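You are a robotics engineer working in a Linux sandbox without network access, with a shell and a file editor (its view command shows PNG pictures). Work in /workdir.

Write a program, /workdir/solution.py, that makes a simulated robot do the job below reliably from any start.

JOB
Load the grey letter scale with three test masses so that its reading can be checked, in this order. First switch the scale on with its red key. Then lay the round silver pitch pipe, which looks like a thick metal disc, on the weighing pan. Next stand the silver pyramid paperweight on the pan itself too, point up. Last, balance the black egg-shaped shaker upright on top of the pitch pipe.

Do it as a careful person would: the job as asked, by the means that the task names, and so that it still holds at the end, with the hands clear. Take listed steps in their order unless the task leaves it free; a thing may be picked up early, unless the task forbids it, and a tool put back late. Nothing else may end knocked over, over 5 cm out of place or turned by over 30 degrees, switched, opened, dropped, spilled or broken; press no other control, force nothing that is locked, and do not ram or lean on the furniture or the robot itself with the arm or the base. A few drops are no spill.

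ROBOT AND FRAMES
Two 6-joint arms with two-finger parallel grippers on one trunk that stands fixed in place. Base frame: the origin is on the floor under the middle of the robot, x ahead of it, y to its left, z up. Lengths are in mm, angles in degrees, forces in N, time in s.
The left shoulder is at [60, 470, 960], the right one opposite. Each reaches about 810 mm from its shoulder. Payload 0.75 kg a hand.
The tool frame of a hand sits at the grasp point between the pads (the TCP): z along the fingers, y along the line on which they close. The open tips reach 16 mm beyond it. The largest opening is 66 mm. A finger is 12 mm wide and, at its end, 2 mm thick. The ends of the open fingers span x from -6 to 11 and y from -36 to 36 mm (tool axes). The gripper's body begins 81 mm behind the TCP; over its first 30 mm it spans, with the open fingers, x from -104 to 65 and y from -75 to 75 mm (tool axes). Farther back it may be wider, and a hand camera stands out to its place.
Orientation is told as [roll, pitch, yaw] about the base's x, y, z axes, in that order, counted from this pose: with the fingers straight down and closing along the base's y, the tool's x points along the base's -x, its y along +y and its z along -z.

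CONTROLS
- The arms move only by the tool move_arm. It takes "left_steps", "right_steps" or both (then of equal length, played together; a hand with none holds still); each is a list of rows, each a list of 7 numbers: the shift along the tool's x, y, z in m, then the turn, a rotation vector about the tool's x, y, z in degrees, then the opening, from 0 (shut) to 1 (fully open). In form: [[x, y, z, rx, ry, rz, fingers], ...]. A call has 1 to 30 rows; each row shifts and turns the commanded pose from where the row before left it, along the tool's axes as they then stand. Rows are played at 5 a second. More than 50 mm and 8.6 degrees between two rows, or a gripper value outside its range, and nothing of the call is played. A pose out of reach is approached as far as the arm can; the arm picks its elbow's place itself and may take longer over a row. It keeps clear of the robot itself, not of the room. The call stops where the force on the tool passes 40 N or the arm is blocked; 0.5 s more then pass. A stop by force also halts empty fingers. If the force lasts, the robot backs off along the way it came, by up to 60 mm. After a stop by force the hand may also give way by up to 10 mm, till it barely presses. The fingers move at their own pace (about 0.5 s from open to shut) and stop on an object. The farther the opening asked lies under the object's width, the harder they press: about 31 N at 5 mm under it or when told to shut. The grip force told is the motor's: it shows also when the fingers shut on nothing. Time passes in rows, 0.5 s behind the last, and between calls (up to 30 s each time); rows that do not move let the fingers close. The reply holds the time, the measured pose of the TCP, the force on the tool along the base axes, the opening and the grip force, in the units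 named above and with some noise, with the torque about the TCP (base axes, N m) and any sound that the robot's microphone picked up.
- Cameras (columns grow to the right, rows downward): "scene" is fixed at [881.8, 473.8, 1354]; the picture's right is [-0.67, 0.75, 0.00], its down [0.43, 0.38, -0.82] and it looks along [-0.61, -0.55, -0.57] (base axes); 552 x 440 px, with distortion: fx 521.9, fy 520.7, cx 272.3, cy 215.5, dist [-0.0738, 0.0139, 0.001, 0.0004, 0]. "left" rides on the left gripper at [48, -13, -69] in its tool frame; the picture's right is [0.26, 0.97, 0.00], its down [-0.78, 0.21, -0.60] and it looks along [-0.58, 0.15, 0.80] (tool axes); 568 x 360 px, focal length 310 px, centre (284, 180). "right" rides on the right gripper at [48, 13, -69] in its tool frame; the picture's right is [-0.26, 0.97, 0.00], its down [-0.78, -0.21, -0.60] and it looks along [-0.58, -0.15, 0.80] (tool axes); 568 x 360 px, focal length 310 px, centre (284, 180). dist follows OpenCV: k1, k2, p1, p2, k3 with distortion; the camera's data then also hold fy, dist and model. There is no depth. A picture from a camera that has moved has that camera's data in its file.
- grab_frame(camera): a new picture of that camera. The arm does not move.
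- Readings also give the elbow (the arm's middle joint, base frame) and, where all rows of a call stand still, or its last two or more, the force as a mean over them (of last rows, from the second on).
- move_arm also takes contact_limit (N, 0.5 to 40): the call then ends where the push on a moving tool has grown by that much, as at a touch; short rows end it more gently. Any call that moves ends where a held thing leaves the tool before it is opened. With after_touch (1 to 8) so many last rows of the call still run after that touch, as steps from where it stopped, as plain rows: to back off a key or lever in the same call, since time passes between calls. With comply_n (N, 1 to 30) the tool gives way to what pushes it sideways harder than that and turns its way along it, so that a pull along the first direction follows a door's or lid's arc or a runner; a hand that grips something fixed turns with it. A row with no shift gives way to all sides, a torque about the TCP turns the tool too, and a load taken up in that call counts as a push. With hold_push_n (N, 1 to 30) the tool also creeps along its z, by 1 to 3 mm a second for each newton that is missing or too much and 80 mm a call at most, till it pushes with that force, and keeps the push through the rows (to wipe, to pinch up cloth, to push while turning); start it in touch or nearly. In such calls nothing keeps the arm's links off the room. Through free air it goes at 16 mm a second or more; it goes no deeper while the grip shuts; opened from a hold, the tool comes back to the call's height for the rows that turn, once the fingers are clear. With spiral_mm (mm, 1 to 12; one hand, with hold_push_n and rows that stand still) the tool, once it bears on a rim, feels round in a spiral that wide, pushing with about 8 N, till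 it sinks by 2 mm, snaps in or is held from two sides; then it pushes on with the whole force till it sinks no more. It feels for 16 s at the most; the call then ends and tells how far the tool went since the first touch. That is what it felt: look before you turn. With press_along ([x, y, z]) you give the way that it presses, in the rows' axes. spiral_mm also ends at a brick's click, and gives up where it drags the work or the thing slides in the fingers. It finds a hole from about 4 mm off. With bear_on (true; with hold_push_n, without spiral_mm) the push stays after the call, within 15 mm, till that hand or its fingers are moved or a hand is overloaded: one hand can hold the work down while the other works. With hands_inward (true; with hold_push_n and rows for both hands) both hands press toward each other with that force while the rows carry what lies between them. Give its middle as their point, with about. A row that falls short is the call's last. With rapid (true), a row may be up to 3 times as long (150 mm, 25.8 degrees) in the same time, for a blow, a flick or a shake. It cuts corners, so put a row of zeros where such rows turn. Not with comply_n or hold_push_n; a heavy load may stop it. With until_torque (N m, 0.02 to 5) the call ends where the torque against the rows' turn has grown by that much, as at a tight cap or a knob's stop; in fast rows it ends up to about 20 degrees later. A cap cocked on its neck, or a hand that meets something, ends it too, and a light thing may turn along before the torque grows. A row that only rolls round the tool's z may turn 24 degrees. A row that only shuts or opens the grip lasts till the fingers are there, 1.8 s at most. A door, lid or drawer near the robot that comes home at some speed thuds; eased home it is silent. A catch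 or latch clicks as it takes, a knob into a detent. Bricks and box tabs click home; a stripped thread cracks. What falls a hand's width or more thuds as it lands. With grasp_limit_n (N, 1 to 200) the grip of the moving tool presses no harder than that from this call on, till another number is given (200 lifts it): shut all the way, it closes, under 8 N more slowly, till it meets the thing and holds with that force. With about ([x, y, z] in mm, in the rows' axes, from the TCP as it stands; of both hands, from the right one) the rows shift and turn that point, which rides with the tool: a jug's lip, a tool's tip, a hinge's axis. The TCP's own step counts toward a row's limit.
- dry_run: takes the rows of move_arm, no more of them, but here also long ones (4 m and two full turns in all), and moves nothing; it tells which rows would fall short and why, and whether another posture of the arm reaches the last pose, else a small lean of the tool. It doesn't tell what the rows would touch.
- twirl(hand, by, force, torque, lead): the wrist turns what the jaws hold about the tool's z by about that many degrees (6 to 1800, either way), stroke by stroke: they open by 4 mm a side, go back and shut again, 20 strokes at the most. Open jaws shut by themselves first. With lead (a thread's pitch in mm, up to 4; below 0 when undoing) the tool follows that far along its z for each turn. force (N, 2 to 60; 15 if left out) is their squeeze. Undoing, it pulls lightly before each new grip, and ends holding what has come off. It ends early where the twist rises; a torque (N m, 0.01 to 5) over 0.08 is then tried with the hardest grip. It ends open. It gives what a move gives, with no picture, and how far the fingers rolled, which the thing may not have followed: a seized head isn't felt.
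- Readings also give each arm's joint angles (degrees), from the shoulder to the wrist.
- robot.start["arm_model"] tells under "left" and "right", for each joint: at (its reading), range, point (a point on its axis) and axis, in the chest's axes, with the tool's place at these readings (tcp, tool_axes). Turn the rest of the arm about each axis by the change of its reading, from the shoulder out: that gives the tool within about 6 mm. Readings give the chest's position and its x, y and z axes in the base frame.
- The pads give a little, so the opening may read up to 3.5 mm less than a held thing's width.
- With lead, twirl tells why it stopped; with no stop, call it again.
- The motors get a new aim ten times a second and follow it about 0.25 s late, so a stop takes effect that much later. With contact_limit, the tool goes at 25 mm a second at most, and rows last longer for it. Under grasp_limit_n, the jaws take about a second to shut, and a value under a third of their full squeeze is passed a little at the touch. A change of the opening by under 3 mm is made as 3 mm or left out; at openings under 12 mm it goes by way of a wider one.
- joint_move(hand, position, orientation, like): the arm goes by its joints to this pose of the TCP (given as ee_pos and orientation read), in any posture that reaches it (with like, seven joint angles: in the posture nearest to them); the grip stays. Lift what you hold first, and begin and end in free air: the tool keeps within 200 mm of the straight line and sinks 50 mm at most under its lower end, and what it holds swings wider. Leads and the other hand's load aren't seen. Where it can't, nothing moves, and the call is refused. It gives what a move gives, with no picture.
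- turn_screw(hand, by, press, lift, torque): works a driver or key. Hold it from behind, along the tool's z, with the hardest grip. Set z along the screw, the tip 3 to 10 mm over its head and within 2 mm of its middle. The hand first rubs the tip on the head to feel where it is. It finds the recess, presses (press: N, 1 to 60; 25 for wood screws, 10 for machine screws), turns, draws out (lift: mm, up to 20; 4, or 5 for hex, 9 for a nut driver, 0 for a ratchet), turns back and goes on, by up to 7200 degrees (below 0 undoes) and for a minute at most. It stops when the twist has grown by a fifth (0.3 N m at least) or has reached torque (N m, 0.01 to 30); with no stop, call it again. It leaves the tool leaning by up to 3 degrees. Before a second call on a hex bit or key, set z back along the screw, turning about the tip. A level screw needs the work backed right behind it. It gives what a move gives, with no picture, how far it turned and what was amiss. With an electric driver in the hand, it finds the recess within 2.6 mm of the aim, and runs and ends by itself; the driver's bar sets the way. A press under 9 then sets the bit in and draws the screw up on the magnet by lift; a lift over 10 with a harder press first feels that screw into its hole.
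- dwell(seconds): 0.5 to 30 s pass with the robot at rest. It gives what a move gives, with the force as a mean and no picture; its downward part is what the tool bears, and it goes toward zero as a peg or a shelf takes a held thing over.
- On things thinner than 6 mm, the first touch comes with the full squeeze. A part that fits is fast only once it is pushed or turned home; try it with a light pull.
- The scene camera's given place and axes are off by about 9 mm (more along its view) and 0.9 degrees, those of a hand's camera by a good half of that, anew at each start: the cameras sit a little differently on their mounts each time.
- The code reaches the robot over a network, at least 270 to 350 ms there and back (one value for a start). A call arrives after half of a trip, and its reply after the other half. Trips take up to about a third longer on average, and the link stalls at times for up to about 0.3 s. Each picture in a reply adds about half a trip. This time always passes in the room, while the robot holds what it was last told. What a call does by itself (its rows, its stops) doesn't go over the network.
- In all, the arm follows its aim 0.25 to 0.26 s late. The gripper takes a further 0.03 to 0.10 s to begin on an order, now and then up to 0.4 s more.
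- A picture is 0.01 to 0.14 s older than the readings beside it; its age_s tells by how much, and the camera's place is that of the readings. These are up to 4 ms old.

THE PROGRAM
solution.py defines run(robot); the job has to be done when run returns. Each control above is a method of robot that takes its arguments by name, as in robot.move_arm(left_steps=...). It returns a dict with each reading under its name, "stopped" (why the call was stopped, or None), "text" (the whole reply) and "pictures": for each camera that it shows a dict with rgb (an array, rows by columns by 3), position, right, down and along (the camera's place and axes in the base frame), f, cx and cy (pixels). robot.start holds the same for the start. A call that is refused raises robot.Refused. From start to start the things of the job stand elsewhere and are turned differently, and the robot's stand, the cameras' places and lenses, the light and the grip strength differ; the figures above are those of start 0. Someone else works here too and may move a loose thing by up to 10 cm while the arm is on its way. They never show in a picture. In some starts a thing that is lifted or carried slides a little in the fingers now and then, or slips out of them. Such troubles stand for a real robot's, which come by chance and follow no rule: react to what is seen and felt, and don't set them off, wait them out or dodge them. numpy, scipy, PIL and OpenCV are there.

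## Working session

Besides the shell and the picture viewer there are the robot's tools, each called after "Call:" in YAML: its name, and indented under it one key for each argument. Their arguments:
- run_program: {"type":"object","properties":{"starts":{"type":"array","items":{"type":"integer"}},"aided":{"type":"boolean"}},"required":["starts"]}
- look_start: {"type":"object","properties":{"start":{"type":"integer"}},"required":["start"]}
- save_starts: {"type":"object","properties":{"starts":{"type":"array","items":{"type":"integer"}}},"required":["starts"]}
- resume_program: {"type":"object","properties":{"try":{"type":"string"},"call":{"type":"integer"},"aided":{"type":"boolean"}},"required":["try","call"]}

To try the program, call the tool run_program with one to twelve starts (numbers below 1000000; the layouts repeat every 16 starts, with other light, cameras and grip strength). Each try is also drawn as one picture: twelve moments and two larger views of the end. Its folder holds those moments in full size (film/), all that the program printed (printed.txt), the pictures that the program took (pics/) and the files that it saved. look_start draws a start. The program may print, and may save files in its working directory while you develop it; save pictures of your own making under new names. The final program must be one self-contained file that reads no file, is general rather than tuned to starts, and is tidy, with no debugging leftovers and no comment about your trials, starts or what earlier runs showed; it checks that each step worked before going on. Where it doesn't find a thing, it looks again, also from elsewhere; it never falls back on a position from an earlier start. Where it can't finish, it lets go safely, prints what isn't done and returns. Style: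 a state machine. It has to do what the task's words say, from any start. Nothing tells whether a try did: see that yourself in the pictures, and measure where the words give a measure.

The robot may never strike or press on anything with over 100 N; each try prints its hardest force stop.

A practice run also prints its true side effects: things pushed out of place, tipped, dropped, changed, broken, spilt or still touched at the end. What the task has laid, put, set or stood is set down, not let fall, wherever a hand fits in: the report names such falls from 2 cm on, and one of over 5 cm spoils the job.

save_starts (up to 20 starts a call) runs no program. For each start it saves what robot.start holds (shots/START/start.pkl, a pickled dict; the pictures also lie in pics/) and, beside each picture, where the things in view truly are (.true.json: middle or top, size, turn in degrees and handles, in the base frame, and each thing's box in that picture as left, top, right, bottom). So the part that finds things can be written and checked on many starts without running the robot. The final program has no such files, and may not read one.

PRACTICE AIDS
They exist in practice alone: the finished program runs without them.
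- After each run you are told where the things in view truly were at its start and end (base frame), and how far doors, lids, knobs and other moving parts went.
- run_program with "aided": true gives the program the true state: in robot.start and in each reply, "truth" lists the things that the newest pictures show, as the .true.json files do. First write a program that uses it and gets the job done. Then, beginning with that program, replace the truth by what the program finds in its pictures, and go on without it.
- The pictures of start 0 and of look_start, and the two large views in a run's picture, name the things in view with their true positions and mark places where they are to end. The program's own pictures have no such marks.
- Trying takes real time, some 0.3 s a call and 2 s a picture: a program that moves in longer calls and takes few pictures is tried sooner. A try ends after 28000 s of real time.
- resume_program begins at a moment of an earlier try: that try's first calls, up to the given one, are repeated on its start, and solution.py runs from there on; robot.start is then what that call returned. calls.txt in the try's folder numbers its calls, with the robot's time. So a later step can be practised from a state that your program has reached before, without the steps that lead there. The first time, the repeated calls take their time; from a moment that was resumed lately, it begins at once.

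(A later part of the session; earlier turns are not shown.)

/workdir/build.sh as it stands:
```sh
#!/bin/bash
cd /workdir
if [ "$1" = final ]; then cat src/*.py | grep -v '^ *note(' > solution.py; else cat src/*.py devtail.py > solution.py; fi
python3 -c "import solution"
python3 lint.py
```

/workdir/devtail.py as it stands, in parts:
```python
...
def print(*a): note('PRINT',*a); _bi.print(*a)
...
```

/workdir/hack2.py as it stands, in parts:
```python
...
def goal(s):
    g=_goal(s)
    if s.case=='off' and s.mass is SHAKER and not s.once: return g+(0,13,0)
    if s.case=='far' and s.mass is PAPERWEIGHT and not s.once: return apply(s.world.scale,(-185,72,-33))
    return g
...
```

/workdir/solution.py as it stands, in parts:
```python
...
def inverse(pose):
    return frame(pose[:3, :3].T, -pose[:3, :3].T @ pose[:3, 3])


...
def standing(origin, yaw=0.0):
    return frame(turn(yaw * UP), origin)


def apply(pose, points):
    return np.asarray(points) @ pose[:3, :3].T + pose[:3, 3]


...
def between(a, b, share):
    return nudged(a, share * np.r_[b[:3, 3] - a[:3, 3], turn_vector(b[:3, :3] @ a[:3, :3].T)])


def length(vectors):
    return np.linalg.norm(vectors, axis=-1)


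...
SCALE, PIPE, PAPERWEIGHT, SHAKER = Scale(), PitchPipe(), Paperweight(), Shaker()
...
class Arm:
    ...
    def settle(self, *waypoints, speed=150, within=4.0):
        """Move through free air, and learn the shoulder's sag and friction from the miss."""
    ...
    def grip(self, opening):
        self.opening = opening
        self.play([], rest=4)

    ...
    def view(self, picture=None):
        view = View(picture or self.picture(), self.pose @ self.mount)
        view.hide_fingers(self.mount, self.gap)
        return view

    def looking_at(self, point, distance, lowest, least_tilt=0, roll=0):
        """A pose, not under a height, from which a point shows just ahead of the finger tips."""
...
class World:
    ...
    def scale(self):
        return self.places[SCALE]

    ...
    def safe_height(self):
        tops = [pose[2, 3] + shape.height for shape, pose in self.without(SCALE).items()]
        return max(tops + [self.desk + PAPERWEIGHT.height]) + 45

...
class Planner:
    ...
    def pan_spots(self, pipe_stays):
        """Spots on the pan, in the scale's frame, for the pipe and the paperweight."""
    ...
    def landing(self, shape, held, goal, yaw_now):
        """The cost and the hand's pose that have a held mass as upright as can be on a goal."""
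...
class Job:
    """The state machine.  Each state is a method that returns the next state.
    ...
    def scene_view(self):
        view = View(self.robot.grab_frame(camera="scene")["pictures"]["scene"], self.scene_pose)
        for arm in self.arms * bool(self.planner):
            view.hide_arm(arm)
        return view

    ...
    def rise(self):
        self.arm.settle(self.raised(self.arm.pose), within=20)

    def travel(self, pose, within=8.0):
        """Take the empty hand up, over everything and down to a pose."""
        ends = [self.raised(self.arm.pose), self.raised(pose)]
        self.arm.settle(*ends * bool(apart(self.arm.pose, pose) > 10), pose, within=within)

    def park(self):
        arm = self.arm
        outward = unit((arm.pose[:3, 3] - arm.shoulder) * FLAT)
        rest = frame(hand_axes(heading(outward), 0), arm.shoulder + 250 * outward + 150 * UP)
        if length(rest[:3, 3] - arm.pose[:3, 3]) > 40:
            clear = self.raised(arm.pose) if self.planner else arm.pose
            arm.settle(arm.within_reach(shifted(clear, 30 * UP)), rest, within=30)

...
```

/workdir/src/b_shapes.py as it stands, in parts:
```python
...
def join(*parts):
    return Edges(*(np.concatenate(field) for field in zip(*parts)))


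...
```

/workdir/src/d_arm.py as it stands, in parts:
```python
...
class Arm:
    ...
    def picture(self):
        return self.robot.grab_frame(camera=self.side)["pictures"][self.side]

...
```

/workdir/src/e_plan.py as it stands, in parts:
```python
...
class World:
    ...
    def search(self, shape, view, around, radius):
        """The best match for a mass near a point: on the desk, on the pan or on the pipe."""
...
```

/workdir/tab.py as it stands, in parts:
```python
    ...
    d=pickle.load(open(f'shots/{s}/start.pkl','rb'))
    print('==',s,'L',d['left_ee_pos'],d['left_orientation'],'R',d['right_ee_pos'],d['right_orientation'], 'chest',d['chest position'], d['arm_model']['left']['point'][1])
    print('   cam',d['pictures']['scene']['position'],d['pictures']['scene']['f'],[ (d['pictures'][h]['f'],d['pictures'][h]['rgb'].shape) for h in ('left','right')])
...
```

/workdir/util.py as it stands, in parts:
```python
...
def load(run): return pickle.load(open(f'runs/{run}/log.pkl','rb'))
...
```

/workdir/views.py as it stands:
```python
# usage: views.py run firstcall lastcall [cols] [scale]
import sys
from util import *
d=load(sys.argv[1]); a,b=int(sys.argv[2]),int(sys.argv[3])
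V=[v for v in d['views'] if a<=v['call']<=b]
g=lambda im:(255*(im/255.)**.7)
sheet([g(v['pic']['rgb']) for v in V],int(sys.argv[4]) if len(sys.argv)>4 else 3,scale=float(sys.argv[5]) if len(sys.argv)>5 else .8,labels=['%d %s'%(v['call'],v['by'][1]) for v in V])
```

```bash
cd /workdir && cat > tmp/k.py <<'EOF'
from util import *
import numpy as np
np.set_printoptions(linewidth=200,suppress=True,precision=0)
d=load('021_start39')
for i,(n,k,r,x) in enumerate(d['log']):
    if (100<=i<=141 or i>=174) and n!='grab_frame':
        print(i,n,round(r['time']),np.array(r['right_ee_pos']),np.array(r['right_orientation']),np.array(r['right_force']),np.array(r['right_joint angles']),r['right_finger_gap'],(r['stopped'] or '')[:70].replace('stopped in row',''))
    if i>225: break
EOF
python3 - < tmp/k.py; python3 views.py 021_start39 102 113 3 .7
```

```text
100 move_arm 170 [ 552. -367.  816.] [ 3. -1.  9.] [2. 1. 8.] [11. 39.  0. 80.  3. 60. -0.] 53.7 
102 move_arm 173 [ 552. -368.  859.] [ 2. -1.  9.] [  1.  -1. -12.] [11. 35.  0. 77.  3. 67.  0.] 53.7 
104 move_arm 175 [ 524. -355.  862.] [ 3. -2. 13.] [14.  3. -6.] [13. 30.  0. 86.  3. 63. -2.] 53.7 
106 move_arm 178 [ 492. -342.  865.] [ 2. -2. 16.] [-12.  -2.  -2.] [15. 25.  0. 94.  3. 59. -3.] 0.0  5 (right hand): the held thing left the tool; the comma
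107 move_arm 180 [ 492. -342.  865.] [ 3. -2. 16.] [-9. -2. -2.] [15. 25.  0. 94.  3. 59. -3.] 66.0 
108 move_arm 183 [ 492. -342.  957.] [ 3. -4. 17.] [ 1. -0. -9.] [15. 17.  0. 87.  3. 72. -3.] 66.0 
109 move_arm 184 [ 469. -349.  964.] [ 3. -4. 17.] [11.  4. -2.] [15. 12.  0. 93.  3. 71. -3.] 66.0 
110 move_arm 186 [ 467. -350.  957.] [ 3. -3. 16.] [-2. -1.  2.] [15. 13.  0. 93.  3. 71. -2.] 66.0 
112 move_arm 188 [ 467. -350.  957.] [ 3. -3. 16.] [-1. -1.  2.] [15. 13.  0. 93.  3. 71. -2.] 66.0 
113 joint_move 190 [ 464. -351.  962.] [ 3. -2. 16.] [-9. -2. -5.] [15. 13.  0. 92.  3. 73. -2.] 66.0 
114 move_arm 192 [ 298. -395. 1112.] [ 2. -2. 16.] [12.  2.  7.] [ 15. -21.   0. 101.   2.  98.   0.] 66.0 
116 move_arm 197 [ 403. -286. 1019.] [ 3. 19. 28.] [-15.  -8.  -6.] [ 27.  19.   0.  74.   3. 106.  -0.] 66.0 
118 move_arm 202 [ 314. -446. 1024.] [ 3. 18.  4.] [15.  2.  3.] [  3.  -7.   0. 107.   3.  98.  -0.] 66.0 
120 move_arm 206 [ 501. -455. 1024.] [ 3. 18.  2.] [-23.   1.  -8.] [  1.  31.   0.  54.   3. 113.   0.] 66.0 
122 move_arm 210 [ 540. -312. 1015.] [ 2. -0. 18.] [-20.  -7.  -6.] [17. 31.  0. 54.  3. 95. -0.] 66.0 
124 move_arm 214 [ 452. -166. 1016.] [ 3.  1. 37.] [-14. -12.  -5.] [37. 30.  0. 56.  3. 96.  0.] 66.0 
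126 move_arm 218 [ 305. -128. 1021.] [ 3. 19. 54.] [10. 11. -0.] [ 53.  27.   0.  62.   3. 111.  -0.] 66.0 
128 move_arm 224 [ 359. -612. 1026.] [  3.  18. -27.] [-13.   6.  -6.] [-27.   7.   0.  90.   3. 102.   0.] 66.0 
130 move_arm 228 [ 536. -569. 1021.] [  3.   6. -12.] [-23.   5. -10.] [-13.  32.   0.  51.   3. 103.   0.] 66.0 
132 move_arm 232 [ 618. -418.  994.] [  3. -13.   4.] [-21.  -3.  -5.] [ 4. 34.  0. 54.  2. 79.  0.] 66.0 
134 move_arm 236 [ 606. -236.  982.] [  3. -21.  22.] [-20.  -9.  -4.] [22. 35.  0. 55.  3. 68. -0.] 66.0 
136 move_arm 241 [488. -85. 993.] [  3. -16.  40.] [-10.  -8.  -2.] [41. 35.  0. 53.  3. 76.  0.] 66.0 
138 move_arm 245 [ 312.  -28. 1014.] [ 3. -1. 59.] [ -8. -14.  -4.] [59. 31.  0. 53.  3. 94.  0.] 66.0 
140 move_arm 254 [ 363. -522.  902.] [  2.  -2. -18.] [2. 0. 7.] [-11.  -2.   0. 124.   3.  56.   5.] 66.0 
174 move_arm 328 [ 302. -409. 1114.] [ 3. -2. 12.] [11.  2.  5.] [ 12. -21.   0. 101.   3.  98.  -0.] 66.0 
176 move_arm 333 [ 404. -286. 1023.] [ 3. 19. 28.] [-16.  -8.  -7.] [ 27.  19.   0.  73.   3. 106.  -0.] 66.0 
178 move_arm 338 [ 314. -447. 1025.] [ 3. 19.  4.] [14.  2.  3.] [  3.  -7.   0. 106.   3.  99.  -0.] 66.0 
180 move_arm 342 [ 501. -454. 1026.] [ 3. 18.  2.] [-20.  -0.  -7.] [  1.  30.   0.  55.   3. 112.   0.] 66.0 
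182 move_arm 346 [ 540. -312. 1016.] [ 3. -1. 18.] [-5. -2.  1.] [17. 31.  0. 54.  3. 95. -0.] 66.0 
184 move_arm 351 [ 452. -166. 1015.] [ 3.  1. 37.] [-16. -14.  -8.] [37. 30.  0. 56.  3. 96.  0.] 66.0 
186 move_arm 355 [ 305. -126. 1017.] [ 3. 20. 54.] [11. 14.  1.] [ 53.  27.   0.  62.   3. 111.  -0.] 66.0 
187 move_arm 356 [ 306. -128. 1019.] [ 3. 20. 54.] [ 2.  5. -6.] [ 53.  27.   0.  62.   2. 111.  -0.] 66.0 
189 move_arm 362 [ 359. -612. 1030.] [  3.  18. -27.] [-13.   8.  -6.] [-27.   7.   0.  89.   3. 102.   0.] 66.0 
191 move_arm 366 [ 535. -572. 1020.] [  3.   6. -12.] [-23.   5.  -8.] [-13.  32.   0.  51.   3. 103.  -0.] 66.0 
193 move_arm 370 [ 620. -418.  998.] [  3. -13.   4.] [-6.  0.  1.] [ 4. 34.  0. 53.  2. 80. -0.] 66.0 
195 move_arm 374 [ 606. -235.  979.] [  2. -21.  22.] [-17.  -8.  -3.] [23. 36.  0. 55.  2. 68.  0.] 66.0 
197 move_arm 379 [489. -86. 993.] [  3. -16.  40.] [-20. -17.  -6.] [41. 35.  0. 52.  3. 76.  0.] 66.0 
199 move_arm 383 [ 313.  -28. 1016.] [ 3. -1. 59.] [-10. -19.  -8.] [59. 31.  0. 53.  3. 95.  0.] 66.0 
201 move_arm 392 [ 193. -615.  917.] [  2.  -2. -51.] [ 1. -3. -1.] [-50. -26.   0. 143.   3.  60.   0.] 66.0  24 (right hand): the force on the tool passed its limit
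202 move_arm 394 [ 193. -615.  917.] [  2.  -2. -51.] [ 1. -3. -1.] [-50. -26.   0. 143.   3.  60.   0.] 66.0 
203 joint_move 395 [ 191. -612.  925.] [  2.  -0. -51.] [  1.  -2. -11.] [-50. -26.   0. 142.   3.  64.   0.] 66.0 
204 move_arm 398 [ 192. -618.  917.] [  2.  -3. -49.] [-0.  5. -5.] [-51. -26.   0. 143.   3.  60.  -4.] 66.0  4 (right hand): the force on the tool passed its limit 
205 move_arm 400 [ 192. -618.  917.] [  3.  -3. -49.] [ 0.  5. -5.] [-51. -26.   0. 143.   3.  60.  -4.] 66.0 
206 joint_move 401 [ 189. -615.  925.] [  3.  -1. -49.] [  1.  -2. -11.] [-51. -26.   0. 142.   3.  63.  -4.] 66.0 
207 move_arm 404 [ 192. -621.  913.] [  2.  -4. -48.] [ 0.  0. -2.] [-51. -25.   0. 144.   3.  58.  -5.] 66.0  3 (right hand): the force on the tool passed its limit 
208 move_arm 405 [ 192. -620.  913.] [  2.  -3. -48.] [-0.  2. -7.] [-51. -25.   0. 144.   3.  58.  -4.] 66.0 
209 joint_move 406 [ 190. -617.  921.] [  2.  -2. -48.] [  3.  -1. -10.] [-51. -26.   0. 143.   3.  62.  -4.] 66.0 
210 move_arm 409 [ 194. -621.  910.] [  2.  -4. -48.] [-1.  2. -2.] [-51. -25.   0. 144.   3.  57.  -4.] 66.0  3 (right hand): the force on the tool passed its limit 
211 move_arm 411 [ 194. -621.  910.] [  2.  -4. -48.] [-0.  1. -2.] [-51. -25.   0. 144.   3.  57.  -4.] 66.0 
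212 joint_move 412 [ 191. -618.  918.] [  2.  -2. -48.] [  2.  -1. -10.] [-51. -26.   0. 143.   3.  60.  -4.] 66.0 
213 move_arm 415 [ 194. -621.  911.] [  2.  -4. -49.] [-1.  2. -6.] [-51. -25.   0. 144.   3.  57.  -4.] 66.0  3 (right hand): the force on the tool passed its limit 
214 move_arm 416 [ 194. -621.  911.] [  2.  -4. -49.] [-1.  3. -5.] [-51. -25.   0. 144.   3.  57.  -4.] 66.0 
215 joint_move 417 [ 192. -618.  918.] [  2.  -2. -48.] [  2.  -2. -11.] [-51. -26.   0. 143.   3.  60.  -4.] 66.0 
216 move_arm 420 [ 194. -622.  912.] [  2.  -4. -48.] [-2.  4. -3.] [-51. -25.   0. 144.   3.  57.  -4.] 66.0  3 (right hand): the force on the tool passed its limit 
217 move_arm 422 [ 194. -622.  912.] [  2.  -4. -48.] [-1.  4. -2.] [-51. -25.   0. 144.   3.  57.  -4.] 66.0 
218 joint_move 423 [ 192. -618.  919.] [  2.  -2. -48.] [  4.  -2. -10.] [-51. -26.   0. 143.   3.  61.  -4.] 66.0 
219 move_arm 426 [ 194. -622.  911.] [  2.  -4. -48.] [-1. -0. -2.] [-51. -25.   0. 144.   3.  57.  -4.] 66.0  3 (right hand): the force on the tool passed its limit 
220 move_arm 427 [ 194. -622.  911.] [  2.  -4. -48.] [-1.  0. -3.] [-51. -25.   0. 144.   3.  57.  -4.] 66.0 
221 joint_move 428 [ 192. -619.  919.] [  2.  -2. -48.] [  1.  -2. -10.] [-51. -26.   0. 143.   3.  60.  -4.] 66.0 
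222 move_arm 431 [ 194. -622.  910.] [  2.  -4. -48.] [-0.  0. -2.] [-51. -25.   0. 144.   3.  57.  -5.] 66.0  3 (right hand): the force on the tool passed its limit 
223 move_arm 433 [ 194. -622.  910.] [  2.  -4. -48.] [-1.  1. -1.] [-51. -25.   0. 144.   3.  57.  -5.] 66.0 
224 joint_move 434 [ 192. -618.  917.] [  3.  -2. -48.] [  1.  -2. -10.] [-51. -25.   0. 143.   3.  60.  -5.] 66.0 
225 move_arm 437 [ 194. -623.  911.] [  2.  -4. -48.] [ 0.  0. -2.] [-51. -25.   0. 144.   3.  57.  -5.] 66.0  3 (right hand): the force on the tool passed its limit 
226 move_arm 438 [ 194. -623.  911.] [  2.  -4. -48.] [ 0.  1. -2.] [-51. -25.   0. 144.   3.  57.  -5.] 66.0 
```

View /workdir/tmp/a.png

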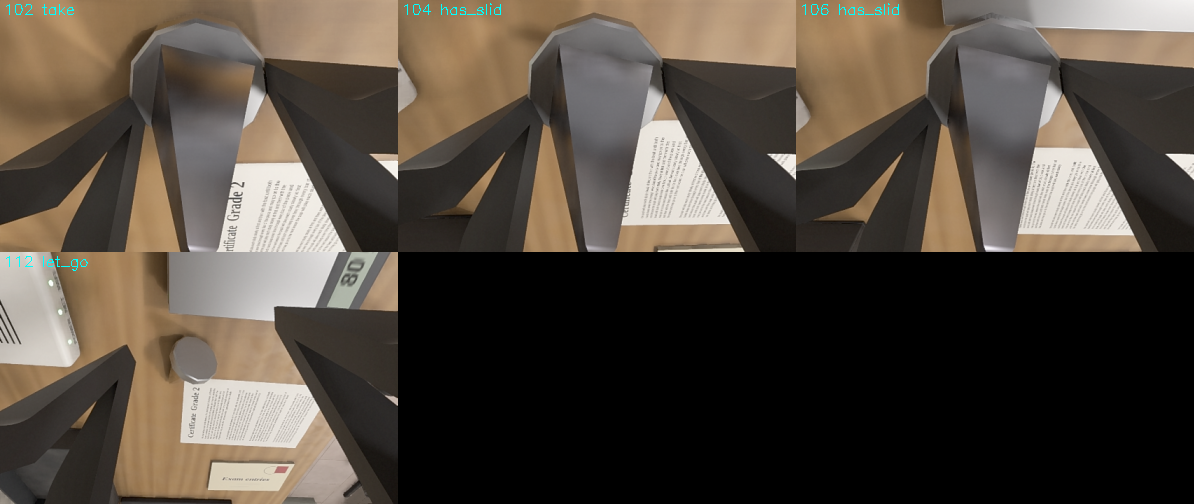

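```bash
cd /workdir && cat t_events.py; cat > tmp/k.py <<'EOF'
import glob,re
for f in sorted(glob.glob('runs/0*/notes.txt')):
    r=f.split('/')[1]
    if r[:3] in('019','020'): continue
    m=None; out=[]; n=0
    for l in open(f):
        g=re.search(r'grasp (pitch pipe|paperweight|shaker)',l)
        if g: m=g.group(1)[:5]
        if '] grip' in l: n=0; out.append('|'+str(m))
        if '] hold' in l: n+=1; last=l
        if 'BIG SLIDE' in l: out.append('BIG%s@%d'%(l.split()[3],n))
        elif 'SLID' in l: out.append('slid%s@%d'%(last.split()[5],n))
        if 'left the tool' in l and 'STOP' in l: out.append('OUT@%d'%n)
    if any(o[0]!='|' for o in out): print(r,' '.join(out))
    else: print(r,end='; ') if 0 else None
print(len(glob.glob('runs/0*/notes.txt')))
EOF
python3 - < tmp/k.py; ls runs | tr '\n' ' '
```

```text
from dev import *
import os
for run in sorted(os.listdir('runs')):
    if not sys.argv[1]<run<sys.argv[2] or not os.path.exists(f'runs/{run}/log.pkl'): continue
    d=load(run); L=d['log']; side=d['side']; last={}; o=[]; sh=np.array([60,470 if side=='left' else -470]); mt={}
    for i,l in enumerate(L):
        for t in l[2].get('truth') or []:
            n=t['name']
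            if 'centre' not in t: continue
            c=np.array(t['centre']); held=[k[3]['mass'] for k in L[max(i-3,0):i+1] if k[3] and k[3]['held'] is not None]
            mine=held and NAMES[BYNAME[held[0]]]==n
            if mine: mt[n[:5]]=max(mt.get(n[:5],0),t.get('tilt',0))
            if n in last and length((c-last[n])[:2])>6 and not mine: o.append('%d %s moved %s R%d>%d'%(i,n[:12],(c-last[n]).astype(int),length(last[n][:2]-sh),length(c[:2]-sh)))
            if mine and l[2].get('stopped'): o.append('%d %s SLIP tilt%d gap%d'%(i,n[:5],t.get('tilt',0),l[2][side+'_finger_gap']))
            last[n]=c
    o+=['%s tilt %d'%kv for kv in mt.items() if kv[1]>3]
    if o: print(run,'; '.join(o))
013_start1 |pitch OUT@0 |pitch |paper |shake
013_start13 |pitch |paper OUT@0 BIG18.10@0 |paper OUT@0 BIG16.10@0 |paper slid-5.4@1 |shake
013_start14 |pitch OUT@0 |pitch |paper |shake
014_start10 |pitch |paper |shake slid-3.3@1
014_start33 |pitch OUT@0 BIG0.00@0 |pitch OUT@0 BIG0.00@0 |pitch |paper OUT@0 BIG20.20@0 |paper |shake
015_start18 |pitch |paper slid-3.1@3 |shake
015_start22 |pitch |paper OUT@2 BIG28.80@2 |paper |shake
021_start39 |pitch |paper OUT@1 BIG0.00@1 |paper OUT@2 BIG0.00@2
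021_start42 |pitch OUT@0 BIG0.00@0 |pitch slid-2.6@3 |paper |shake
56
002_start1 003_start0 003_start4 005_start1 005_start15 005_start6 006_start6 007_start7 008_start7 009_start0 009_start10 009_start6 009_start8 010_start7 011_start10 011_start6 012_start10 013_start1 013_start13 013_start14 013_start2 013_start3 013_start5 014_start10 014_start12 014_start23 014_start33 014_start5 014_start6 015_start12 015_start16 015_start18 015_start19 015_start20 015_start22 015_start24 015_start6 016_start15 016_start18 017_start15 017_start18 018_start25 018_start26 018_start27 018_start28 018_start29 018_start30 018_start31 018_start35 019_start0 019_start12 019_start2 019_start3 019_start8 019_start9 020_start25 020_start27 021_start36 021_start37 021_start38 021_start39 021_start40 021_start41 021_start42 021_start43 
```

```bash
cd /workdir && cat hack2.py | head -60; cat > hack4.py <<'EOF'

import random as _rnd
_TODO=[PIPE,PAPERWEIGHT,SHAKER]
_NM={PIPE:'pitch pipe',PAPERWEIGHT:'pyramid paperweight',SHAKER:'tall hand shaker'}
def _drop(self):
    arm,world=self.arm,self.world
    _rnd.seed(int(world.scale[0,3]*1000)+len(_TODO)); d=_rnd.uniform(-2,28)
    end=self.planner.landing(self.mass,self.held,self.goal(),arm.yaw)[1]
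    way=self.planner.way(self.mass,self.held,end); arm.settle(way[0],speed=60); done=[]
    for a,b in zip(way,way[1:]):
        for s in np.linspace(0,1,30):
            p=between(a,b,s); f=apply(inverse(world.scale),(p@self.held)[:3,3])
            if length(np.maximum(np.abs(f[:2])-SCALE.half_pan,0))+min((np.abs(f[:2])-SCALE.half_pan).max(),0)<d: break
        else: done.append(b); continue
        break
    arm.settle(*done,p,speed=60); self.held=None; arm.grip(1.0); arm.grip(1.0)
    self.rise(); self.park(); self.scene_view(); t=_TRUTH[_NM[self.mass]]
    c=np.array(t['centre']); 
    for dist,tilt in ((280,-20),(180,10)):
        try: self.travel(arm.looking_at(c,dist,world.safe_height(),tilt)); arm.view()
        except Trouble: pass
    t=_TRUTH[_NM[self.mass]]
    print('DROPPED',self.mass.name,'d %.0f'%d,f.round(),'tilt',t.get('tilt'),apply(inverse(world.scale),t['centre']).round())
    world.places[self.mass]=standing(np.r_[t['centre'][:2],world.desk]); _TODO.pop(0)
    return self.choose
def _choose(self):
    if not _TODO: return self.finish
    self.mass=_TODO[0]
    if self.mass not in self.world.places: return self.seek
    if not self.spots: self.spots=self.planner.pan_spots(False); self.spots[SHAKER]=self.spots[PIPE]
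    return self.approach
Job.choose=_choose; Job.carry=_drop
Job.goal=lambda self: apply(self.world.scale,self.spots[self.mass])
EOF
./build.sh && cat hack4.py >> solution.py && python3 -c "import solution" && python3 - <<'EOF'
import pickle,numpy as np
d=pickle.load(open('/workdir/shots/0/start.pkl','rb')); print(d['arm_model']['left']['range'])
import json; print([t for t in json.load(open('/workdir/shots/0/pics/000_scene.true.json'))['things'] if 'pyr' in t['name']])
EOF
```

```text
_ji=Job.__init__
def _jinit(s,robot):
    _ji(s,robot); s.case={604:'blind',711:'blind',761:'off',681:'drop',882:'far',786:'drop',783:'off'}.get(round(robot.start['pictures']['scene']['position'][0])); s.once=0; note('CASE',s.case)
Job.__init__=_jinit
_sv=Job.scene_view
def _scene(s):
    v=_sv(s)
    if s.case=='blind': v.image[:]=90
    return v
Job.scene_view=_scene
_sd=Job.set_down; _goal=Job.goal; _hs=Job.has_slid; _lg=Job.let_go
def goal(s):
    g=_goal(s)
    if s.case=='off' and s.mass is SHAKER and not s.once: return g+(0,13,0)
    if s.case=='far' and s.mass is PAPERWEIGHT and not s.once: return apply(s.world.scale,(-185,72,-33))
    return g
Job.goal=goal
def let_go(s):
    if (s.case,s.mass) in (('off',SHAKER),('far',PAPERWEIGHT)): s.once=1
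    _lg(s)
Job.let_go=let_go
def has_slid(s):
    if s.case=='drop' and s.mass is SHAKER and not s.once and distance_from(SCALE,s.world.scale,np.r_[apply(s.arm.pose,s.held[:3,3])[:2],s.world.desk+10][None])[0]<25:
        s.once=1; s.arm.grip(1.0); s.arm.grip(0.0); t=_TRUTH['tall hand shaker']; note('DROPPED',t['centre'],t['tilt']); raise Trouble('injected')
    return _hs(s)
Job.has_slid=has_slid
name trouble 1157
name trouble 1156
unused set()
long [] lines 1557
[[-175.0, 175.0], [-104.0, 70.0], [0.0, 0.0], [2.0, 178.0], [-175.0, 175.0], [-105.0, 126.0], [-175.0, 175.0]]
[{'name': 'pyramid paperweight', 'centre': [653.0, 121.0, 840.0], 'size': [56.0, 56.0, 72.0], 'yaw': -161.0, 'tilt': 0, 'foot_top_z': [804.0, 876.0], 'box': [155, 363, 201, 421]}]
```

Call:
run_program:
  starts: [0,1,4,7,8,11]
  aided: true

```text
start 0: the program ran to its end; ended at 164 s after 85 calls; force stops 0; side effects: pitch pipe tipped; shaker tipped; shaker on the floor; shaker was dropped, not set down; picture: runs/022_start0/film.png
truly, at the start (base frame, mm): letter scale power key middle [452.0, 77.0, 828.0], slid to -0.0 (shut 0.0, open 3.0); pitch pipe middle [378.0, -20.0, 812.0], turned 40.0 degrees; letter scale weighing pan top [542.0, 30.0, 837.0], turned -138.0 degrees; pyramid paperweight middle [653.0, 121.0, 840.0], turned -161.0 degrees; tall hand shaker middle [509.0, 249.0, 838.0], turned -66.0 degrees; letter scale tare key middle [431.0, 59.0, 828.0], slid to -0.0 (shut 0.0, open 3.0); letter scale pan middle [542.0, 30.0, 835.0], slid to -0.0 (shut -1.0, open 6.0); letter scale middle [525.0, 49.0, 815.0], turned -138.0 degrees; internet router pairing key middle [663.0, -119.0, 838.0], slid to -0.0 (shut 0.0, open 3.0); letter scale cord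 middle [632.0, -226.0, 820.0]; internet router power switch middle [685.0, -144.0, 841.0], turned to 24.0 degrees (shut 0.0, open 24.0); paper shredder start key middle [227.0, -293.0, 686.0], slid to -0.0 (shut 0.0, open 3.0); internet router right aerial middle [724.0, -209.0, 886.0], turned to 0.0 degrees (shut 0.0, open 80.0)
truly, at the end (base frame, mm): letter scale power key middle [452.0, 77.0, 828.0], slid to -0.0 (shut 0.0, open 3.0); pitch pipe middle [438.0, 1.0, 833.0], turned 50.0 degrees; letter scale weighing pan top [542.0, 30.0, 836.0], turned -138.0 degrees; pyramid paperweight middle [595.0, 94.0, 872.0], turned -162.0 degrees; tall hand shaker middle [287.0, 318.0, 28.0], turned -152.0 degrees; letter scale tare key middle [431.0, 59.0, 828.0], slid to -0.0 (shut 0.0, open 3.0); paper shredder start key middle [227.0, -293.0, 686.0], slid to -0.0 (shut 0.0, open 3.0); paper shredder power switch middle [175.0, -340.0, 689.0], turned to -0.0 degrees (shut 0.0, open 24.0)
truly, parts that move: letter scale power key slides from 0 (shut) to 3 (open) mm: -0 at the start, -0 to -0 on the way, -0 at the end; letter scale tare key slides from 0 (shut) to 3 (open) mm: -0 at the start, -0 to -0 on the way, -0 at the end; letter scale pan slides from -1 (shut) to 6 (open) mm: -0 at the start, -0 to 0.5 on the way, 0.5 at the end; internet router pairing key slides from 0 (shut) to 3 (open) mm: -0 at the start, -0 to -0 on the way, -0 at the end; internet router power switch turns from 0 (shut) to 24 (open) degrees: 24 at the start, 24 to 24 on the way, 24 at the end; paper shredder start key slides from 0 (shut) to 3 (open) mm: -0 at the start, -0 to -0 on the way, -0 at the end; internet router right aerial turns from 0 (shut) to 80 (open) degrees: 0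 at the start, 0 to 0 on the way, 0 at the end; paper shredder power switch turns from 0 (shut) to 24 (open) degrees: -0 at the start, -0 to -0 on the way, -0 at the end
DROPPED pitch pipe d 12 [ 97. -46.  13.] tilt 57 [105. -48.  -1.]
DROPPED paperweight d -1 [-84.  -9.  13.] tilt 0 [-73. -11.  38.]
DROPPED shaker d 14 [-17. -81.  13.] tilt 102 [   4. -384. -806.]
Not done: the letter scale is not switched on; the pitch pipe is not on the pan; the paperweight is not on the pan; the shaker is not on the pitch pipe; the last look has not confirmed the load

start 1: the program ran to its end; ended at 170 s after 89 calls; force stops 0; side effects: crystal award tipped; pitch pipe tipped; shaker tipped; shaker on the floor; pyramid paperweight was let fall 4 cm into its place; picture: runs/022_start1/film.png
truly, at the start (base frame, mm): letter scale power key middle [391.0, 128.0, 824.0], slid to -0.0 (shut 0.0, open 3.0); pitch pipe middle [375.0, -19.0, 808.0], turned 35.0 degrees; letter scale weighing pan top [482.0, 86.0, 833.0], turned -135.0 degrees; pyramid paperweight middle [666.0, 148.0, 836.0], turned -142.0 degrees; tall hand shaker middle [432.0, 300.0, 834.0], turned -85.0 degrees; letter scale tare key middle [371.0, 108.0, 824.0], slid to -0.0 (shut 0.0, open 3.0); letter scale pan middle [482.0, 86.0, 831.0], slid to -0.0 (shut -1.0, open 6.0); letter scale middle [465.0, 103.0, 811.0], turned -135.0 degrees; internet router pairing key middle [611.0, -57.0, 834.0], slid to -0.0 (shut 0.0, open 3.0); letter scale cord middle [586.0, -166.0, 816.0]; internet router power switch middle [635.0, -81.0, 837.0], turned to 24.0 degrees (shut 0.0, open 24.0); internet router right aerial middle [676.0, -144.0, 882.0], turned to 0.0 degrees (shut 0.0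, open 80.0); letter scale plug middle [666.0, -268.0, 930.0], turned -135.0 degrees; internet router middle [691.0, -38.0, 816.0], turned -135.0 degrees; paper shredder start key middle [185.0, -253.0, 682.0], slid to -0.0 (shut 0.0, open 3.0); paper shredder feed lid middle [336.0, -320.0, 686.0], turned to -0.0 degrees (shut 0.0, open 95.0)
truly, at the end (base frame, mm): letter scale power key middle [391.0, 128.0, 824.0], slid to -0.0 (shut 0.0, open 3.0); pitch pipe middle [399.0, 33.0, 829.0], turned 75.0 degrees; letter scale weighing pan top [483.0, 86.0, 833.0], turned -135.0 degrees; pyramid paperweight middle [655.0, 146.0, 816.0], turned -46.0 degrees; tall hand shaker middle [-414.0, 1025.0, 24.0], turned -148.0 degrees; work room light switch middle [532.0, -417.0, 1160.0], turned to 24.0 degrees (shut 0.0, open 24.0); letter scale tare key middle [371.0, 108.0, 824.0], slid to -0.0 (shut 0.0, open 3.0); paper shredder plug middle [425.0, -508.0, 860.0], turned -135.0 degrees; letter scale middle [465.0, 103.0, 811.0], turned -135.0 degrees; letter scale pan middle [483.0, 86.0, 831.0], slid to 0.0 (shut -1.0, open 6.0); paper shredder start key middle [185.0, -253.0, 682.0], slid to -0.0 (shut 0.0, open 3.0); paper shredder power switch middle [135.0, -303.0, 685.0], turned to -0.0 degrees (shut 0.0, open 24.0)
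truly, parts that move: letter scale power key slides from 0 (shut) to 3 (open) mm: -0 at the start, -0 to -0 on the way, -0 at the end; letter scale tare key slides from 0 (shut) to 3 (open) mm: -0 at the start, -0 to -0 on the way, -0 at the end; letter scale pan slides from -1 (shut) to 6 (open) mm: -0 at the start, -0 to -0 on the way, 0 at the end; internet router pairing key slides from 0 (shut) to 3 (open) mm: -0 at the start, -0 to -0 on the way, -0 at the end; internet router power switch turns from 0 (shut) to 24 (open) degrees: 24 at the start, 24 to 24 on the way, 24 at the end; internet router right aerial turns from 0 (shut) to 80 (open) degrees: 0 at the start, 0 to 0 on the way, 0 at the end; paper shredder start key slides from 0 (shut) to 3 (open) mm: -0 at the start, -0 to -0 on the way, -0 at the end; paper shredder feed lid turns from 0 (shut) to 95 (open) degrees: -0 at the start, -0 to -0 on the way, -0 at the end
DROPPED pitch pipe d 7 [ 91. -12.  13.] tilt 57 [104. -17.  -3.]
DROPPED paperweight d 11 [-95.  35.  13.] tilt 112 [-157.   86.  -16.]
DROPPED shaker d 10 [-11. -78.  13.] tilt 102 [  -30. -1292.  -808.]
Not done: the letter scale is not switched on; the pitch pipe is not on the pan; the paperweight is not on the pan; the shaker is not on the pitch pipe; the last look has not confirmed the load

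start 4: the program ran to its end; ended at 168 s after 88 calls; force stops 0; side effects: crystal award tipped; pitch pipe tipped; shaker tipped; crystal award was dropped, not set down; pitch pipe was let fall 3 cm into its place; pyramid paperweight was let fall 5 cm into its place; picture: runs/022_start4/film.png
truly, at the start (base frame, mm): letter scale power key middle [442.0, -247.0, 818.0], slid to -0.0 (shut 0.0, open 3.0); pitch pipe middle [357.0, -167.0, 802.0], turned 0.0 degrees; letter scale weighing pan top [472.0, -343.0, 827.0], turned 177.0 degrees; pyramid paperweight middle [619.0, -416.0, 830.0], turned -97.0 degrees; tall hand shaker middle [617.0, -289.0, 828.0], turned 44.0 degrees; letter scale tare key middle [414.0, -245.0, 818.0], slid to -0.0 (shut 0.0, open 3.0); internet router pairing key middle [451.0, -535.0, 828.0], slid to -0.0 (shut 0.0, open 3.0); letter scale cord middle [354.0, -588.0, 810.0]; letter scale pan middle [472.0, -343.0, 825.0], slid to -0.0 (shut -1.0, open 6.0); internet router power switch middle [450.0, -568.0, 831.0], turned to 24.0 degrees (shut 0.0, open 24.0); internet router right aerial middle [431.0, -641.0, 876.0], turned to 0.0 degrees (shut 0.0, open 80.0); letter scale plug middle [332.0, -717.0, 924.0], turned 177.0 degrees; letter scale middle [473.0, -318.0, 805.0], turned 177.0 degrees; internet router middle [519.0, -581.0, 810.0], turned 177.0 degrees; internet router left aerial middle [600.0, -650.0, 876.0], turned to 0.0 degrees (shut 0.0, open 80.0)
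truly, at the end (base frame, mm): letter scale power key middle [442.0, -247.0, 818.0], slid to -0.0 (shut 0.0, open 3.0); pitch pipe middle [365.0, -272.0, 818.0], turned -17.0 degrees; letter scale weighing pan top [472.0, -343.0, 827.0], turned 177.0 degrees; pyramid paperweight middle [633.0, -408.0, 810.0], turned -119.0 degrees; tall hand shaker middle [621.0, -301.0, 818.0], turned 98.0 degrees; letter scale pan middle [472.0, -343.0, 825.0], slid to 0.1 (shut -1.0, open 6.0); letter scale tare key middle [414.0, -245.0, 818.0], slid to -0.0 (shut 0.0, open 3.0); internet router pairing key middle [451.0, -535.0, 828.0], slid to -0.0 (shut 0.0, open 3.0); letter scale cord middle [354.0, -588.0, 810.0]; letter scale middle [473.0, -318.0, 805.0], turned 177.0 degrees; internet router power switch middle [450.0, -568.0, 831.0], turned to 24.0 degrees (shut 0.0, open 24.0); letter scale plug middle [332.0, -717.0, 924.0], turned 177.0 degrees; internet router right aerial middle [431.0, -641.0, 876.0], turned to 0.0 degrees (shut 0.0, open 80.0); internet router middle [519.0, -581.0, 810.0], turned 177.0 degrees
truly, parts that move: letter scale power key slides from 0 (shut) to 3 (open) mm: -0 at the start, -0 to -0 on the way, -0 at the end; letter scale tare key slides from 0 (shut) to 3 (open) mm: -0 at the start, -0 to -0 on the way, -0 at the end; internet router pairing key slides from 0 (shut) to 3 (open) mm: -0 at the start, -0 to -0 on the way, -0 at the end; letter scale pan slides from -1 (shut) to 6 (open) mm: -0 at the start, -0 to 0.1 on the way, 0.1 at the end; internet router power switch turns from 0 (shut) to 24 (open) degrees: 24 at the start, 24 to 24 on the way, 24 at the end; internet router right aerial turns from 0 (shut) to 80 (open)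 degrees: 0 at the start, 0 to 0 on the way, 0 at the end; internet router left aerial turns from 0 (shut) to 80 (open) degrees: 0 at the start, 0 to 0 on the way, 0 at the end; counter right top drawer slides from 0 (shut) to 360 (open) mm: 0 at the start, 0 to 0 on the way, 0 at the end
DROPPED pitch pipe d 15 [ 98. -74.  13.] tilt 50 [104. -64.  -5.]
DROPPED paperweight d 2 [-87.  40.  13.] tilt 111 [-161.   56.  -16.]
DROPPED shaker d 8 [-92. -52.  13.] tilt 102 [-143.  -50.   -8.]
Not done: the letter scale is not switched on; the pitch pipe is not on the pan; the paperweight is not on the pan; the shaker is not on the pitch pipe; the last look has not confirmed the load

start 7: the program ran to its end; ended at 169 s after 90 calls; force stops 0; side effects: crystal award tipped; pitch pipe tipped; shaker tipped; crystal award was dropped, not set down; pitch pipe was let fall 3 cm into its place; pyramid paperweight was let fall 7 cm into its place; picture: runs/022_start7/film.png
truly, at the start (base frame, mm): letter scale power key middle [383.0, -213.0, 822.0], slid to -0.0 (shut 0.0, open 3.0); pitch pipe middle [278.0, -223.0, 806.0], turned -19.0 degrees; letter scale weighing pan top [416.0, -308.0, 831.0], turned 179.0 degrees; pyramid paperweight middle [558.0, -408.0, 834.0], turned -56.0 degrees; tall hand shaker middle [549.0, -138.0, 832.0], turned 89.0 degrees; letter scale pan middle [416.0, -308.0, 829.0], slid to -0.0 (shut -1.0, open 6.0); internet router pairing key middle [401.0, -500.0, 832.0], slid to -0.0 (shut 0.0, open 3.0); internet router power switch middle [400.0, -533.0, 835.0], turned to 24.0 degrees (shut 0.0, open 24.0); internet router right aerial middle [383.0, -607.0, 880.0], turned to 0.0 degrees (shut 0.0, open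 80.0); letter scale middle [416.0, -283.0, 809.0], turned 179.0 degrees; letter scale tare key middle [355.0, -212.0, 822.0], slid to -0.0 (shut 0.0, open 3.0); letter scale cord middle [305.0, -557.0, 815.0]; internet router middle [470.0, -545.0, 814.0], turned 179.0 degrees; letter scale plug middle [286.0, -685.0, 928.0], turned 179.0 degrees; internet router left aerial middle [553.0, -611.0, 880.0], turned to 0.0 degrees (shut 0.0, open 80.0); internet router cord middle [557.0, -660.0, 820.0]
truly, at the end (base frame, mm): letter scale power key middle [383.0, -213.0, 822.0], slid to -0.0 (shut 0.0, open 3.0); pitch pipe middle [319.0, -241.0, 827.0], turned -23.0 degrees; letter scale weighing pan top [416.0, -308.0, 831.0], turned 179.0 degrees; pyramid paperweight middle [583.0, -379.0, 814.0], turned -116.0 degrees; tall hand shaker middle [448.0, -141.0, 823.0], turned -129.0 degrees; letter scale tare key middle [355.0, -212.0, 822.0], slid to -0.0 (shut 0.0, open 3.0); letter scale pan middle [416.0, -308.0, 829.0], slid to 0.0 (shut -1.0, open 6.0); letter scale middle [416.0, -283.0, 809.0], turned 179.0 degrees; internet router pairing key middle [401.0, -500.0, 832.0], slid to -0.0 (shut 0.0, open 3.0); internet router power switch middle [400.0, -533.0, 835.0], turned to 24.0 degrees (shut 0.0, open 24.0); letter scale cord middle [305.0, -557.0, 815.0]; internet router right aerial middle [383.0, -607.0, 880.0], turned to 0.0 degrees (shut 0.0, open 80.0); letter scale plug middle [286.0, -685.0, 928.0], turned 179.0 degrees; internet router middle [470.0, -545.0, 814.0], turned 179.0 degrees
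truly, parts that move: letter scale power key slides from 0 (shut) to 3 (open) mm: -0 at the start, -0 to -0 on the way, -0 at the end; letter scale pan slides from -1 (shut) to 6 (open) mm: -0 at the start, -0 to -0 on the way, 0 at the end; internet router pairing key slides from 0 (shut) to 3 (open) mm: -0 at the start, -0 to -0 on the way, -0 at the end; internet router power switch turns from 0 (shut) to 24 (open) degrees: 24 at the start, 24 to 24 on the way, 24 at the end; internet router right aerial turns from 0 (shut) to 80 (open) degrees: 0 at the start, 0 to 0 on the way, 0 at the end; letter scale tare key slides from 0 (shut) to 3 (open) mm: -0 at the start, -0 to -0 on the way, -0 at the end; internet router left aerial turns from 0 (shut) to 80 (open) degrees: 0 at the start, 0 to 0 on the way, 0 at the end; counter right top drawer slides from 0 (shut) to 360 (open) mm: 0 at the start, 0 to 0 on the way, 0 at the end
DROPPED pitch pipe d 20 [105. -60.  13.] tilt 55 [ 98. -69.  -6.]
DROPPED paperweight d 2 [-87.  54.  13.] tilt 112 [-171.   56.  -19.]
DROPPED shaker d 5 [-14. -72.  13.] tilt 102 [ -26. -176.  -10.]
Not done: the letter scale is not switched on; the pitch pipe is not on the pan; the paperweight is not on the pan; the shaker is not on the pitch pipe; the last look has not confirmed the load

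start 8: the program ran to its end; ended at 176 s after 95 calls; force stops 0; side effects: crystal award tipped; pitch pipe tipped; shaker tipped; pyramid paperweight was let fall 3 cm into its place; picture: runs/022_start8/film.png
truly, at the start (base frame, mm): letter scale power key middle [409.0, 112.0, 820.0], slid to -0.0 (shut 0.0, open 3.0); pitch pipe middle [396.0, -24.0, 804.0], turned 122.0 degrees; letter scale weighing pan top [502.0, 73.0, 829.0], turned -133.0 degrees; pyramid paperweight middle [623.0, 159.0, 832.0], turned -115.0 degrees; tall hand shaker middle [551.0, 209.0, 830.0], turned 69.0 degrees; letter scale tare key middle [390.0, 92.0, 820.0], slid to -0.0 (shut 0.0, open 3.0); letter scale pan middle [502.0, 73.0, 827.0], slid to -0.0 (shut -1.0, open 6.0); letter scale middle [484.0, 90.0, 807.0], turned -133.0 degrees; internet router pairing key middle [636.0, -65.0, 830.0], slid to -0.0 (shut 0.0, open 3.0); letter scale cord middle [615.0, -174.0, 813.0]; internet router power switch middle [661.0, -87.0, 833.0], turned to 24.0 degrees (shut 0.0, open 24.0); paper shredder start key middle [218.0, -277.0, 678.0], slid to -0.0 (shut 0.0, open 3.0); certificate middle [638.0, 301.0, 797.0], its own corners [[613.0, 427.0, 797.0], [511.0, 319.0, 797.0], [664.0, 175.0, 797.0], [766.0, 283.0, 797.0]], 100% lying open; internet router right aerial middle [705.0, -149.0, 878.0], turned to 0.0 degrees (shut 0.0, open 80.0); paper shredder feed lid middle [372.0, -338.0, 683.0], turned to -0.0 degrees (shut 0.0, open 95.0); letter scale plug middle [699.0, -273.0, 926.0], turned -133.0 degrees
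truly, at the end (base frame, mm): letter scale power key middle [409.0, 112.0, 820.0], slid to -0.0 (shut 0.0, open 3.0); pitch pipe middle [420.0, 15.0, 825.0], turned 137.0 degrees; letter scale weighing pan top [502.0, 73.0, 829.0], turned -133.0 degrees; pyramid paperweight middle [607.0, 150.0, 841.0], turned -115.0 degrees; tall hand shaker middle [548.0, 218.0, 826.0], turned 15.0 degrees; letter scale tare key middle [390.0, 92.0, 820.0], slid to -0.0 (shut 0.0, open 3.0); paper shredder start key middle [218.0, -277.0, 678.0], slid to -0.0 (shut 0.0, open 3.0); paper shredder power switch middle [170.0, -328.0, 681.0], turned to -0.0 degrees (shut 0.0, open 24.0); paper shredder plug middle [468.0, -523.0, 856.0], turned -133.0 degrees; letter scale middle [484.0, 90.0, 807.0], turned -133.0 degrees
truly, parts that move: letter scale power key slides from 0 (shut) to 3 (open) mm: -0 at the start, -0 to -0 on the way, -0 at the end; letter scale tare key slides from 0 (shut) to 3 (open) mm: -0 at the start, -0 to -0 on the way, -0 at the end; letter scale pan slides from -1 (shut) to 6 (open) mm: -0 at the start, -0 to 0.1 on the way, 0.1 at the end; internet router pairing key slides from 0 (shut) to 3 (open) mm: -0 at the start, -0 to -0 on the way, -0 at the end; internet router power switch turns from 0 (shut) to 24 (open) degrees: 24 at the start, 24 to 24 on the way, 24 at the end; paper shredder start key slides from 0 (shut) to 3 (open) mm: -0 at the start, -0 to -0 on the way, -0 at the end; internet router right aerial turns from 0 (shut) to 80 (open) degrees: 0 at the start, 0 to 0 on the way, 0 at the end; paper shredder feed lid turns from 0 (shut) to 95 (open) degrees: -0 at the start, -0 to -0 on the way, -0 at the end
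DROPPED pitch pipe d 18 [103. -15.  13.] tilt 53 [110. -20.  -5.]
DROPPED paperweight d 22 [-106.   18.   13.] tilt 38 [-116.   26.   11.]
DROPPED shaker d 7 [-92. -52.  13.] tilt 67 [-126.  -64.   -4.]
Not done: the letter scale is not switched on; the pitch pipe is not on the pan; the paperweight is not on the pan; the shaker is not on the pitch pipe; the last look has not confirmed the load

start 11: the program ran to its end; ended at 204 s after 112 calls; force stops 0; side effects: crystal award tipped; pitch pipe tipped; shaker tipped; shaker was dropped, not set down; crystal award was dropped, not set down; pyramid paperweight was let fall 5 cm into its place; picture: runs/022_start11/film.png
truly, at the start (base frame, mm): letter scale power key middle [375.0, -210.0, 818.0], slid to -0.0 (shut 0.0, open 3.0); pitch pipe middle [274.0, -284.0, 802.0], turned -1.0 degrees; letter scale weighing pan top [407.0, -307.0, 827.0], turned 178.0 degrees; pyramid paperweight middle [569.0, -406.0, 830.0], turned 102.0 degrees; tall hand shaker middle [558.0, -219.0, 828.0], turned 69.0 degrees; internet router pairing key middle [390.0, -498.0, 828.0], slid to -0.0 (shut 0.0, open 3.0); internet router power switch middle [389.0, -532.0, 831.0], turned to 24.0 degrees (shut 0.0, open 24.0); internet router right aerial middle [371.0, -605.0, 876.0], turned to 0.0 degrees (shut 0.0, open 80.0); letter scale pan middle [407.0, -307.0, 825.0], slid to -0.0 (shut -1.0, open 6.0); letter scale tare key middle [347.0, -209.0, 818.0], slid to -0.0 (shut 0.0, open 3.0); letter scale cord middle [294.0, -554.0, 810.0]; internet router middle [458.0, -544.0, 810.0], turned 178.0 degrees; letter scale middle [407.0, -282.0, 805.0], turned 178.0 degrees; letter scale plug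 middle [273.0, -682.0, 924.0], turned 178.0 degrees; internet router left aerial middle [541.0, -611.0, 876.0], turned to 0.0 degrees (shut 0.0, open 80.0); internet router cord middle [545.0, -659.0, 815.0]
truly, at the end (base frame, mm): letter scale power key middle [375.0, -210.0, 818.0], slid to -0.0 (shut 0.0, open 3.0); pitch pipe middle [309.0, -271.0, 822.0], turned 2.0 degrees; letter scale weighing pan top [407.0, -307.0, 827.0], turned 178.0 degrees; pyramid paperweight middle [574.0, -355.0, 810.0], turned 81.0 degrees; tall hand shaker middle [635.0, -167.0, 818.0], turned 82.0 degrees; letter scale pan middle [407.0, -307.0, 825.0], slid to 0.0 (shut -1.0, open 6.0); letter scale tare key middle [347.0, -209.0, 818.0], slid to -0.0 (shut 0.0, open 3.0); internet router pairing key middle [390.0, -498.0, 828.0], slid to -0.0 (shut 0.0, open 3.0); letter scale middle [408.0, -282.0, 805.0], turned 178.0 degrees; internet router power switch middle [389.0, -532.0, 831.0], turned to 24.0 degrees (shut 0.0, open 24.0); internet router right aerial middle [371.0, -605.0, 876.0], turned to 0.0 degrees (shut 0.0, open 80.0); letter scale cord middle [294.0, -554.0, 810.0]; letter scale plug middle [273.0, -682.0, 924.0], turned 178.0 degrees; internet router middle [458.0, -544.0, 810.0], turned 178.0 degrees; internet router left aerial middle [541.0, -611.0, 876.0], turned to 0.0 degrees (shut 0.0, open 80.0)
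truly, parts that move: letter scale power key slides from 0 (shut) to 3 (open) mm: -0 at the start, -0 to -0 on the way, -0 at the end; internet router pairing key slides from 0 (shut) to 3 (open) mm: -0 at the start, -0 to -0 on the way, -0 at the end; internet router power switch turns from 0 (shut) to 24 (open) degrees: 24 at the start, 24 to 24 on the way, 24 at the end; internet router right aerial turns from 0 (shut) to 80 (open) degrees: 0 at the start, 0 to 0 on the way, 0 at the end; letter scale pan slides from -1 (shut) to 6 (open) mm: -0 at the start, -0 to -0 on the way, 0 at the end; letter scale tare key slides from 0 (shut) to 3 (open) mm: -0 at the start, -0 to -0 on the way, -0 at the end; internet router left aerial turns from 0 (shut) to 80 (open) degrees: 0 at the start, 0 to 0 on the way, 0 at the end; counter right top drawer slides from 0 (shut) to 360 (open) mm: 0 at the start, 0 to 0 on the way, 0 at the end
Setback: the pitch pipe is not where it was
Setback: the load slipped
DROPPED pitch pipe d 20 [104. -32.  13.] tilt 51 [ 92. -27.  -5.]
DROPPED paperweight d 5 [-90.  51.  13.] tilt 111 [-175.   53.  -17.]
DROPPED shaker d 15 [-99. -73.  13.] tilt 102 [-233. -136.   -9.]
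Not done: the letter scale is not switched on; the pitch pipe is not on the pan; the paperweight is not on the pan; the shaker is not on the pitch pipe; the last look has not confirmed the load
```

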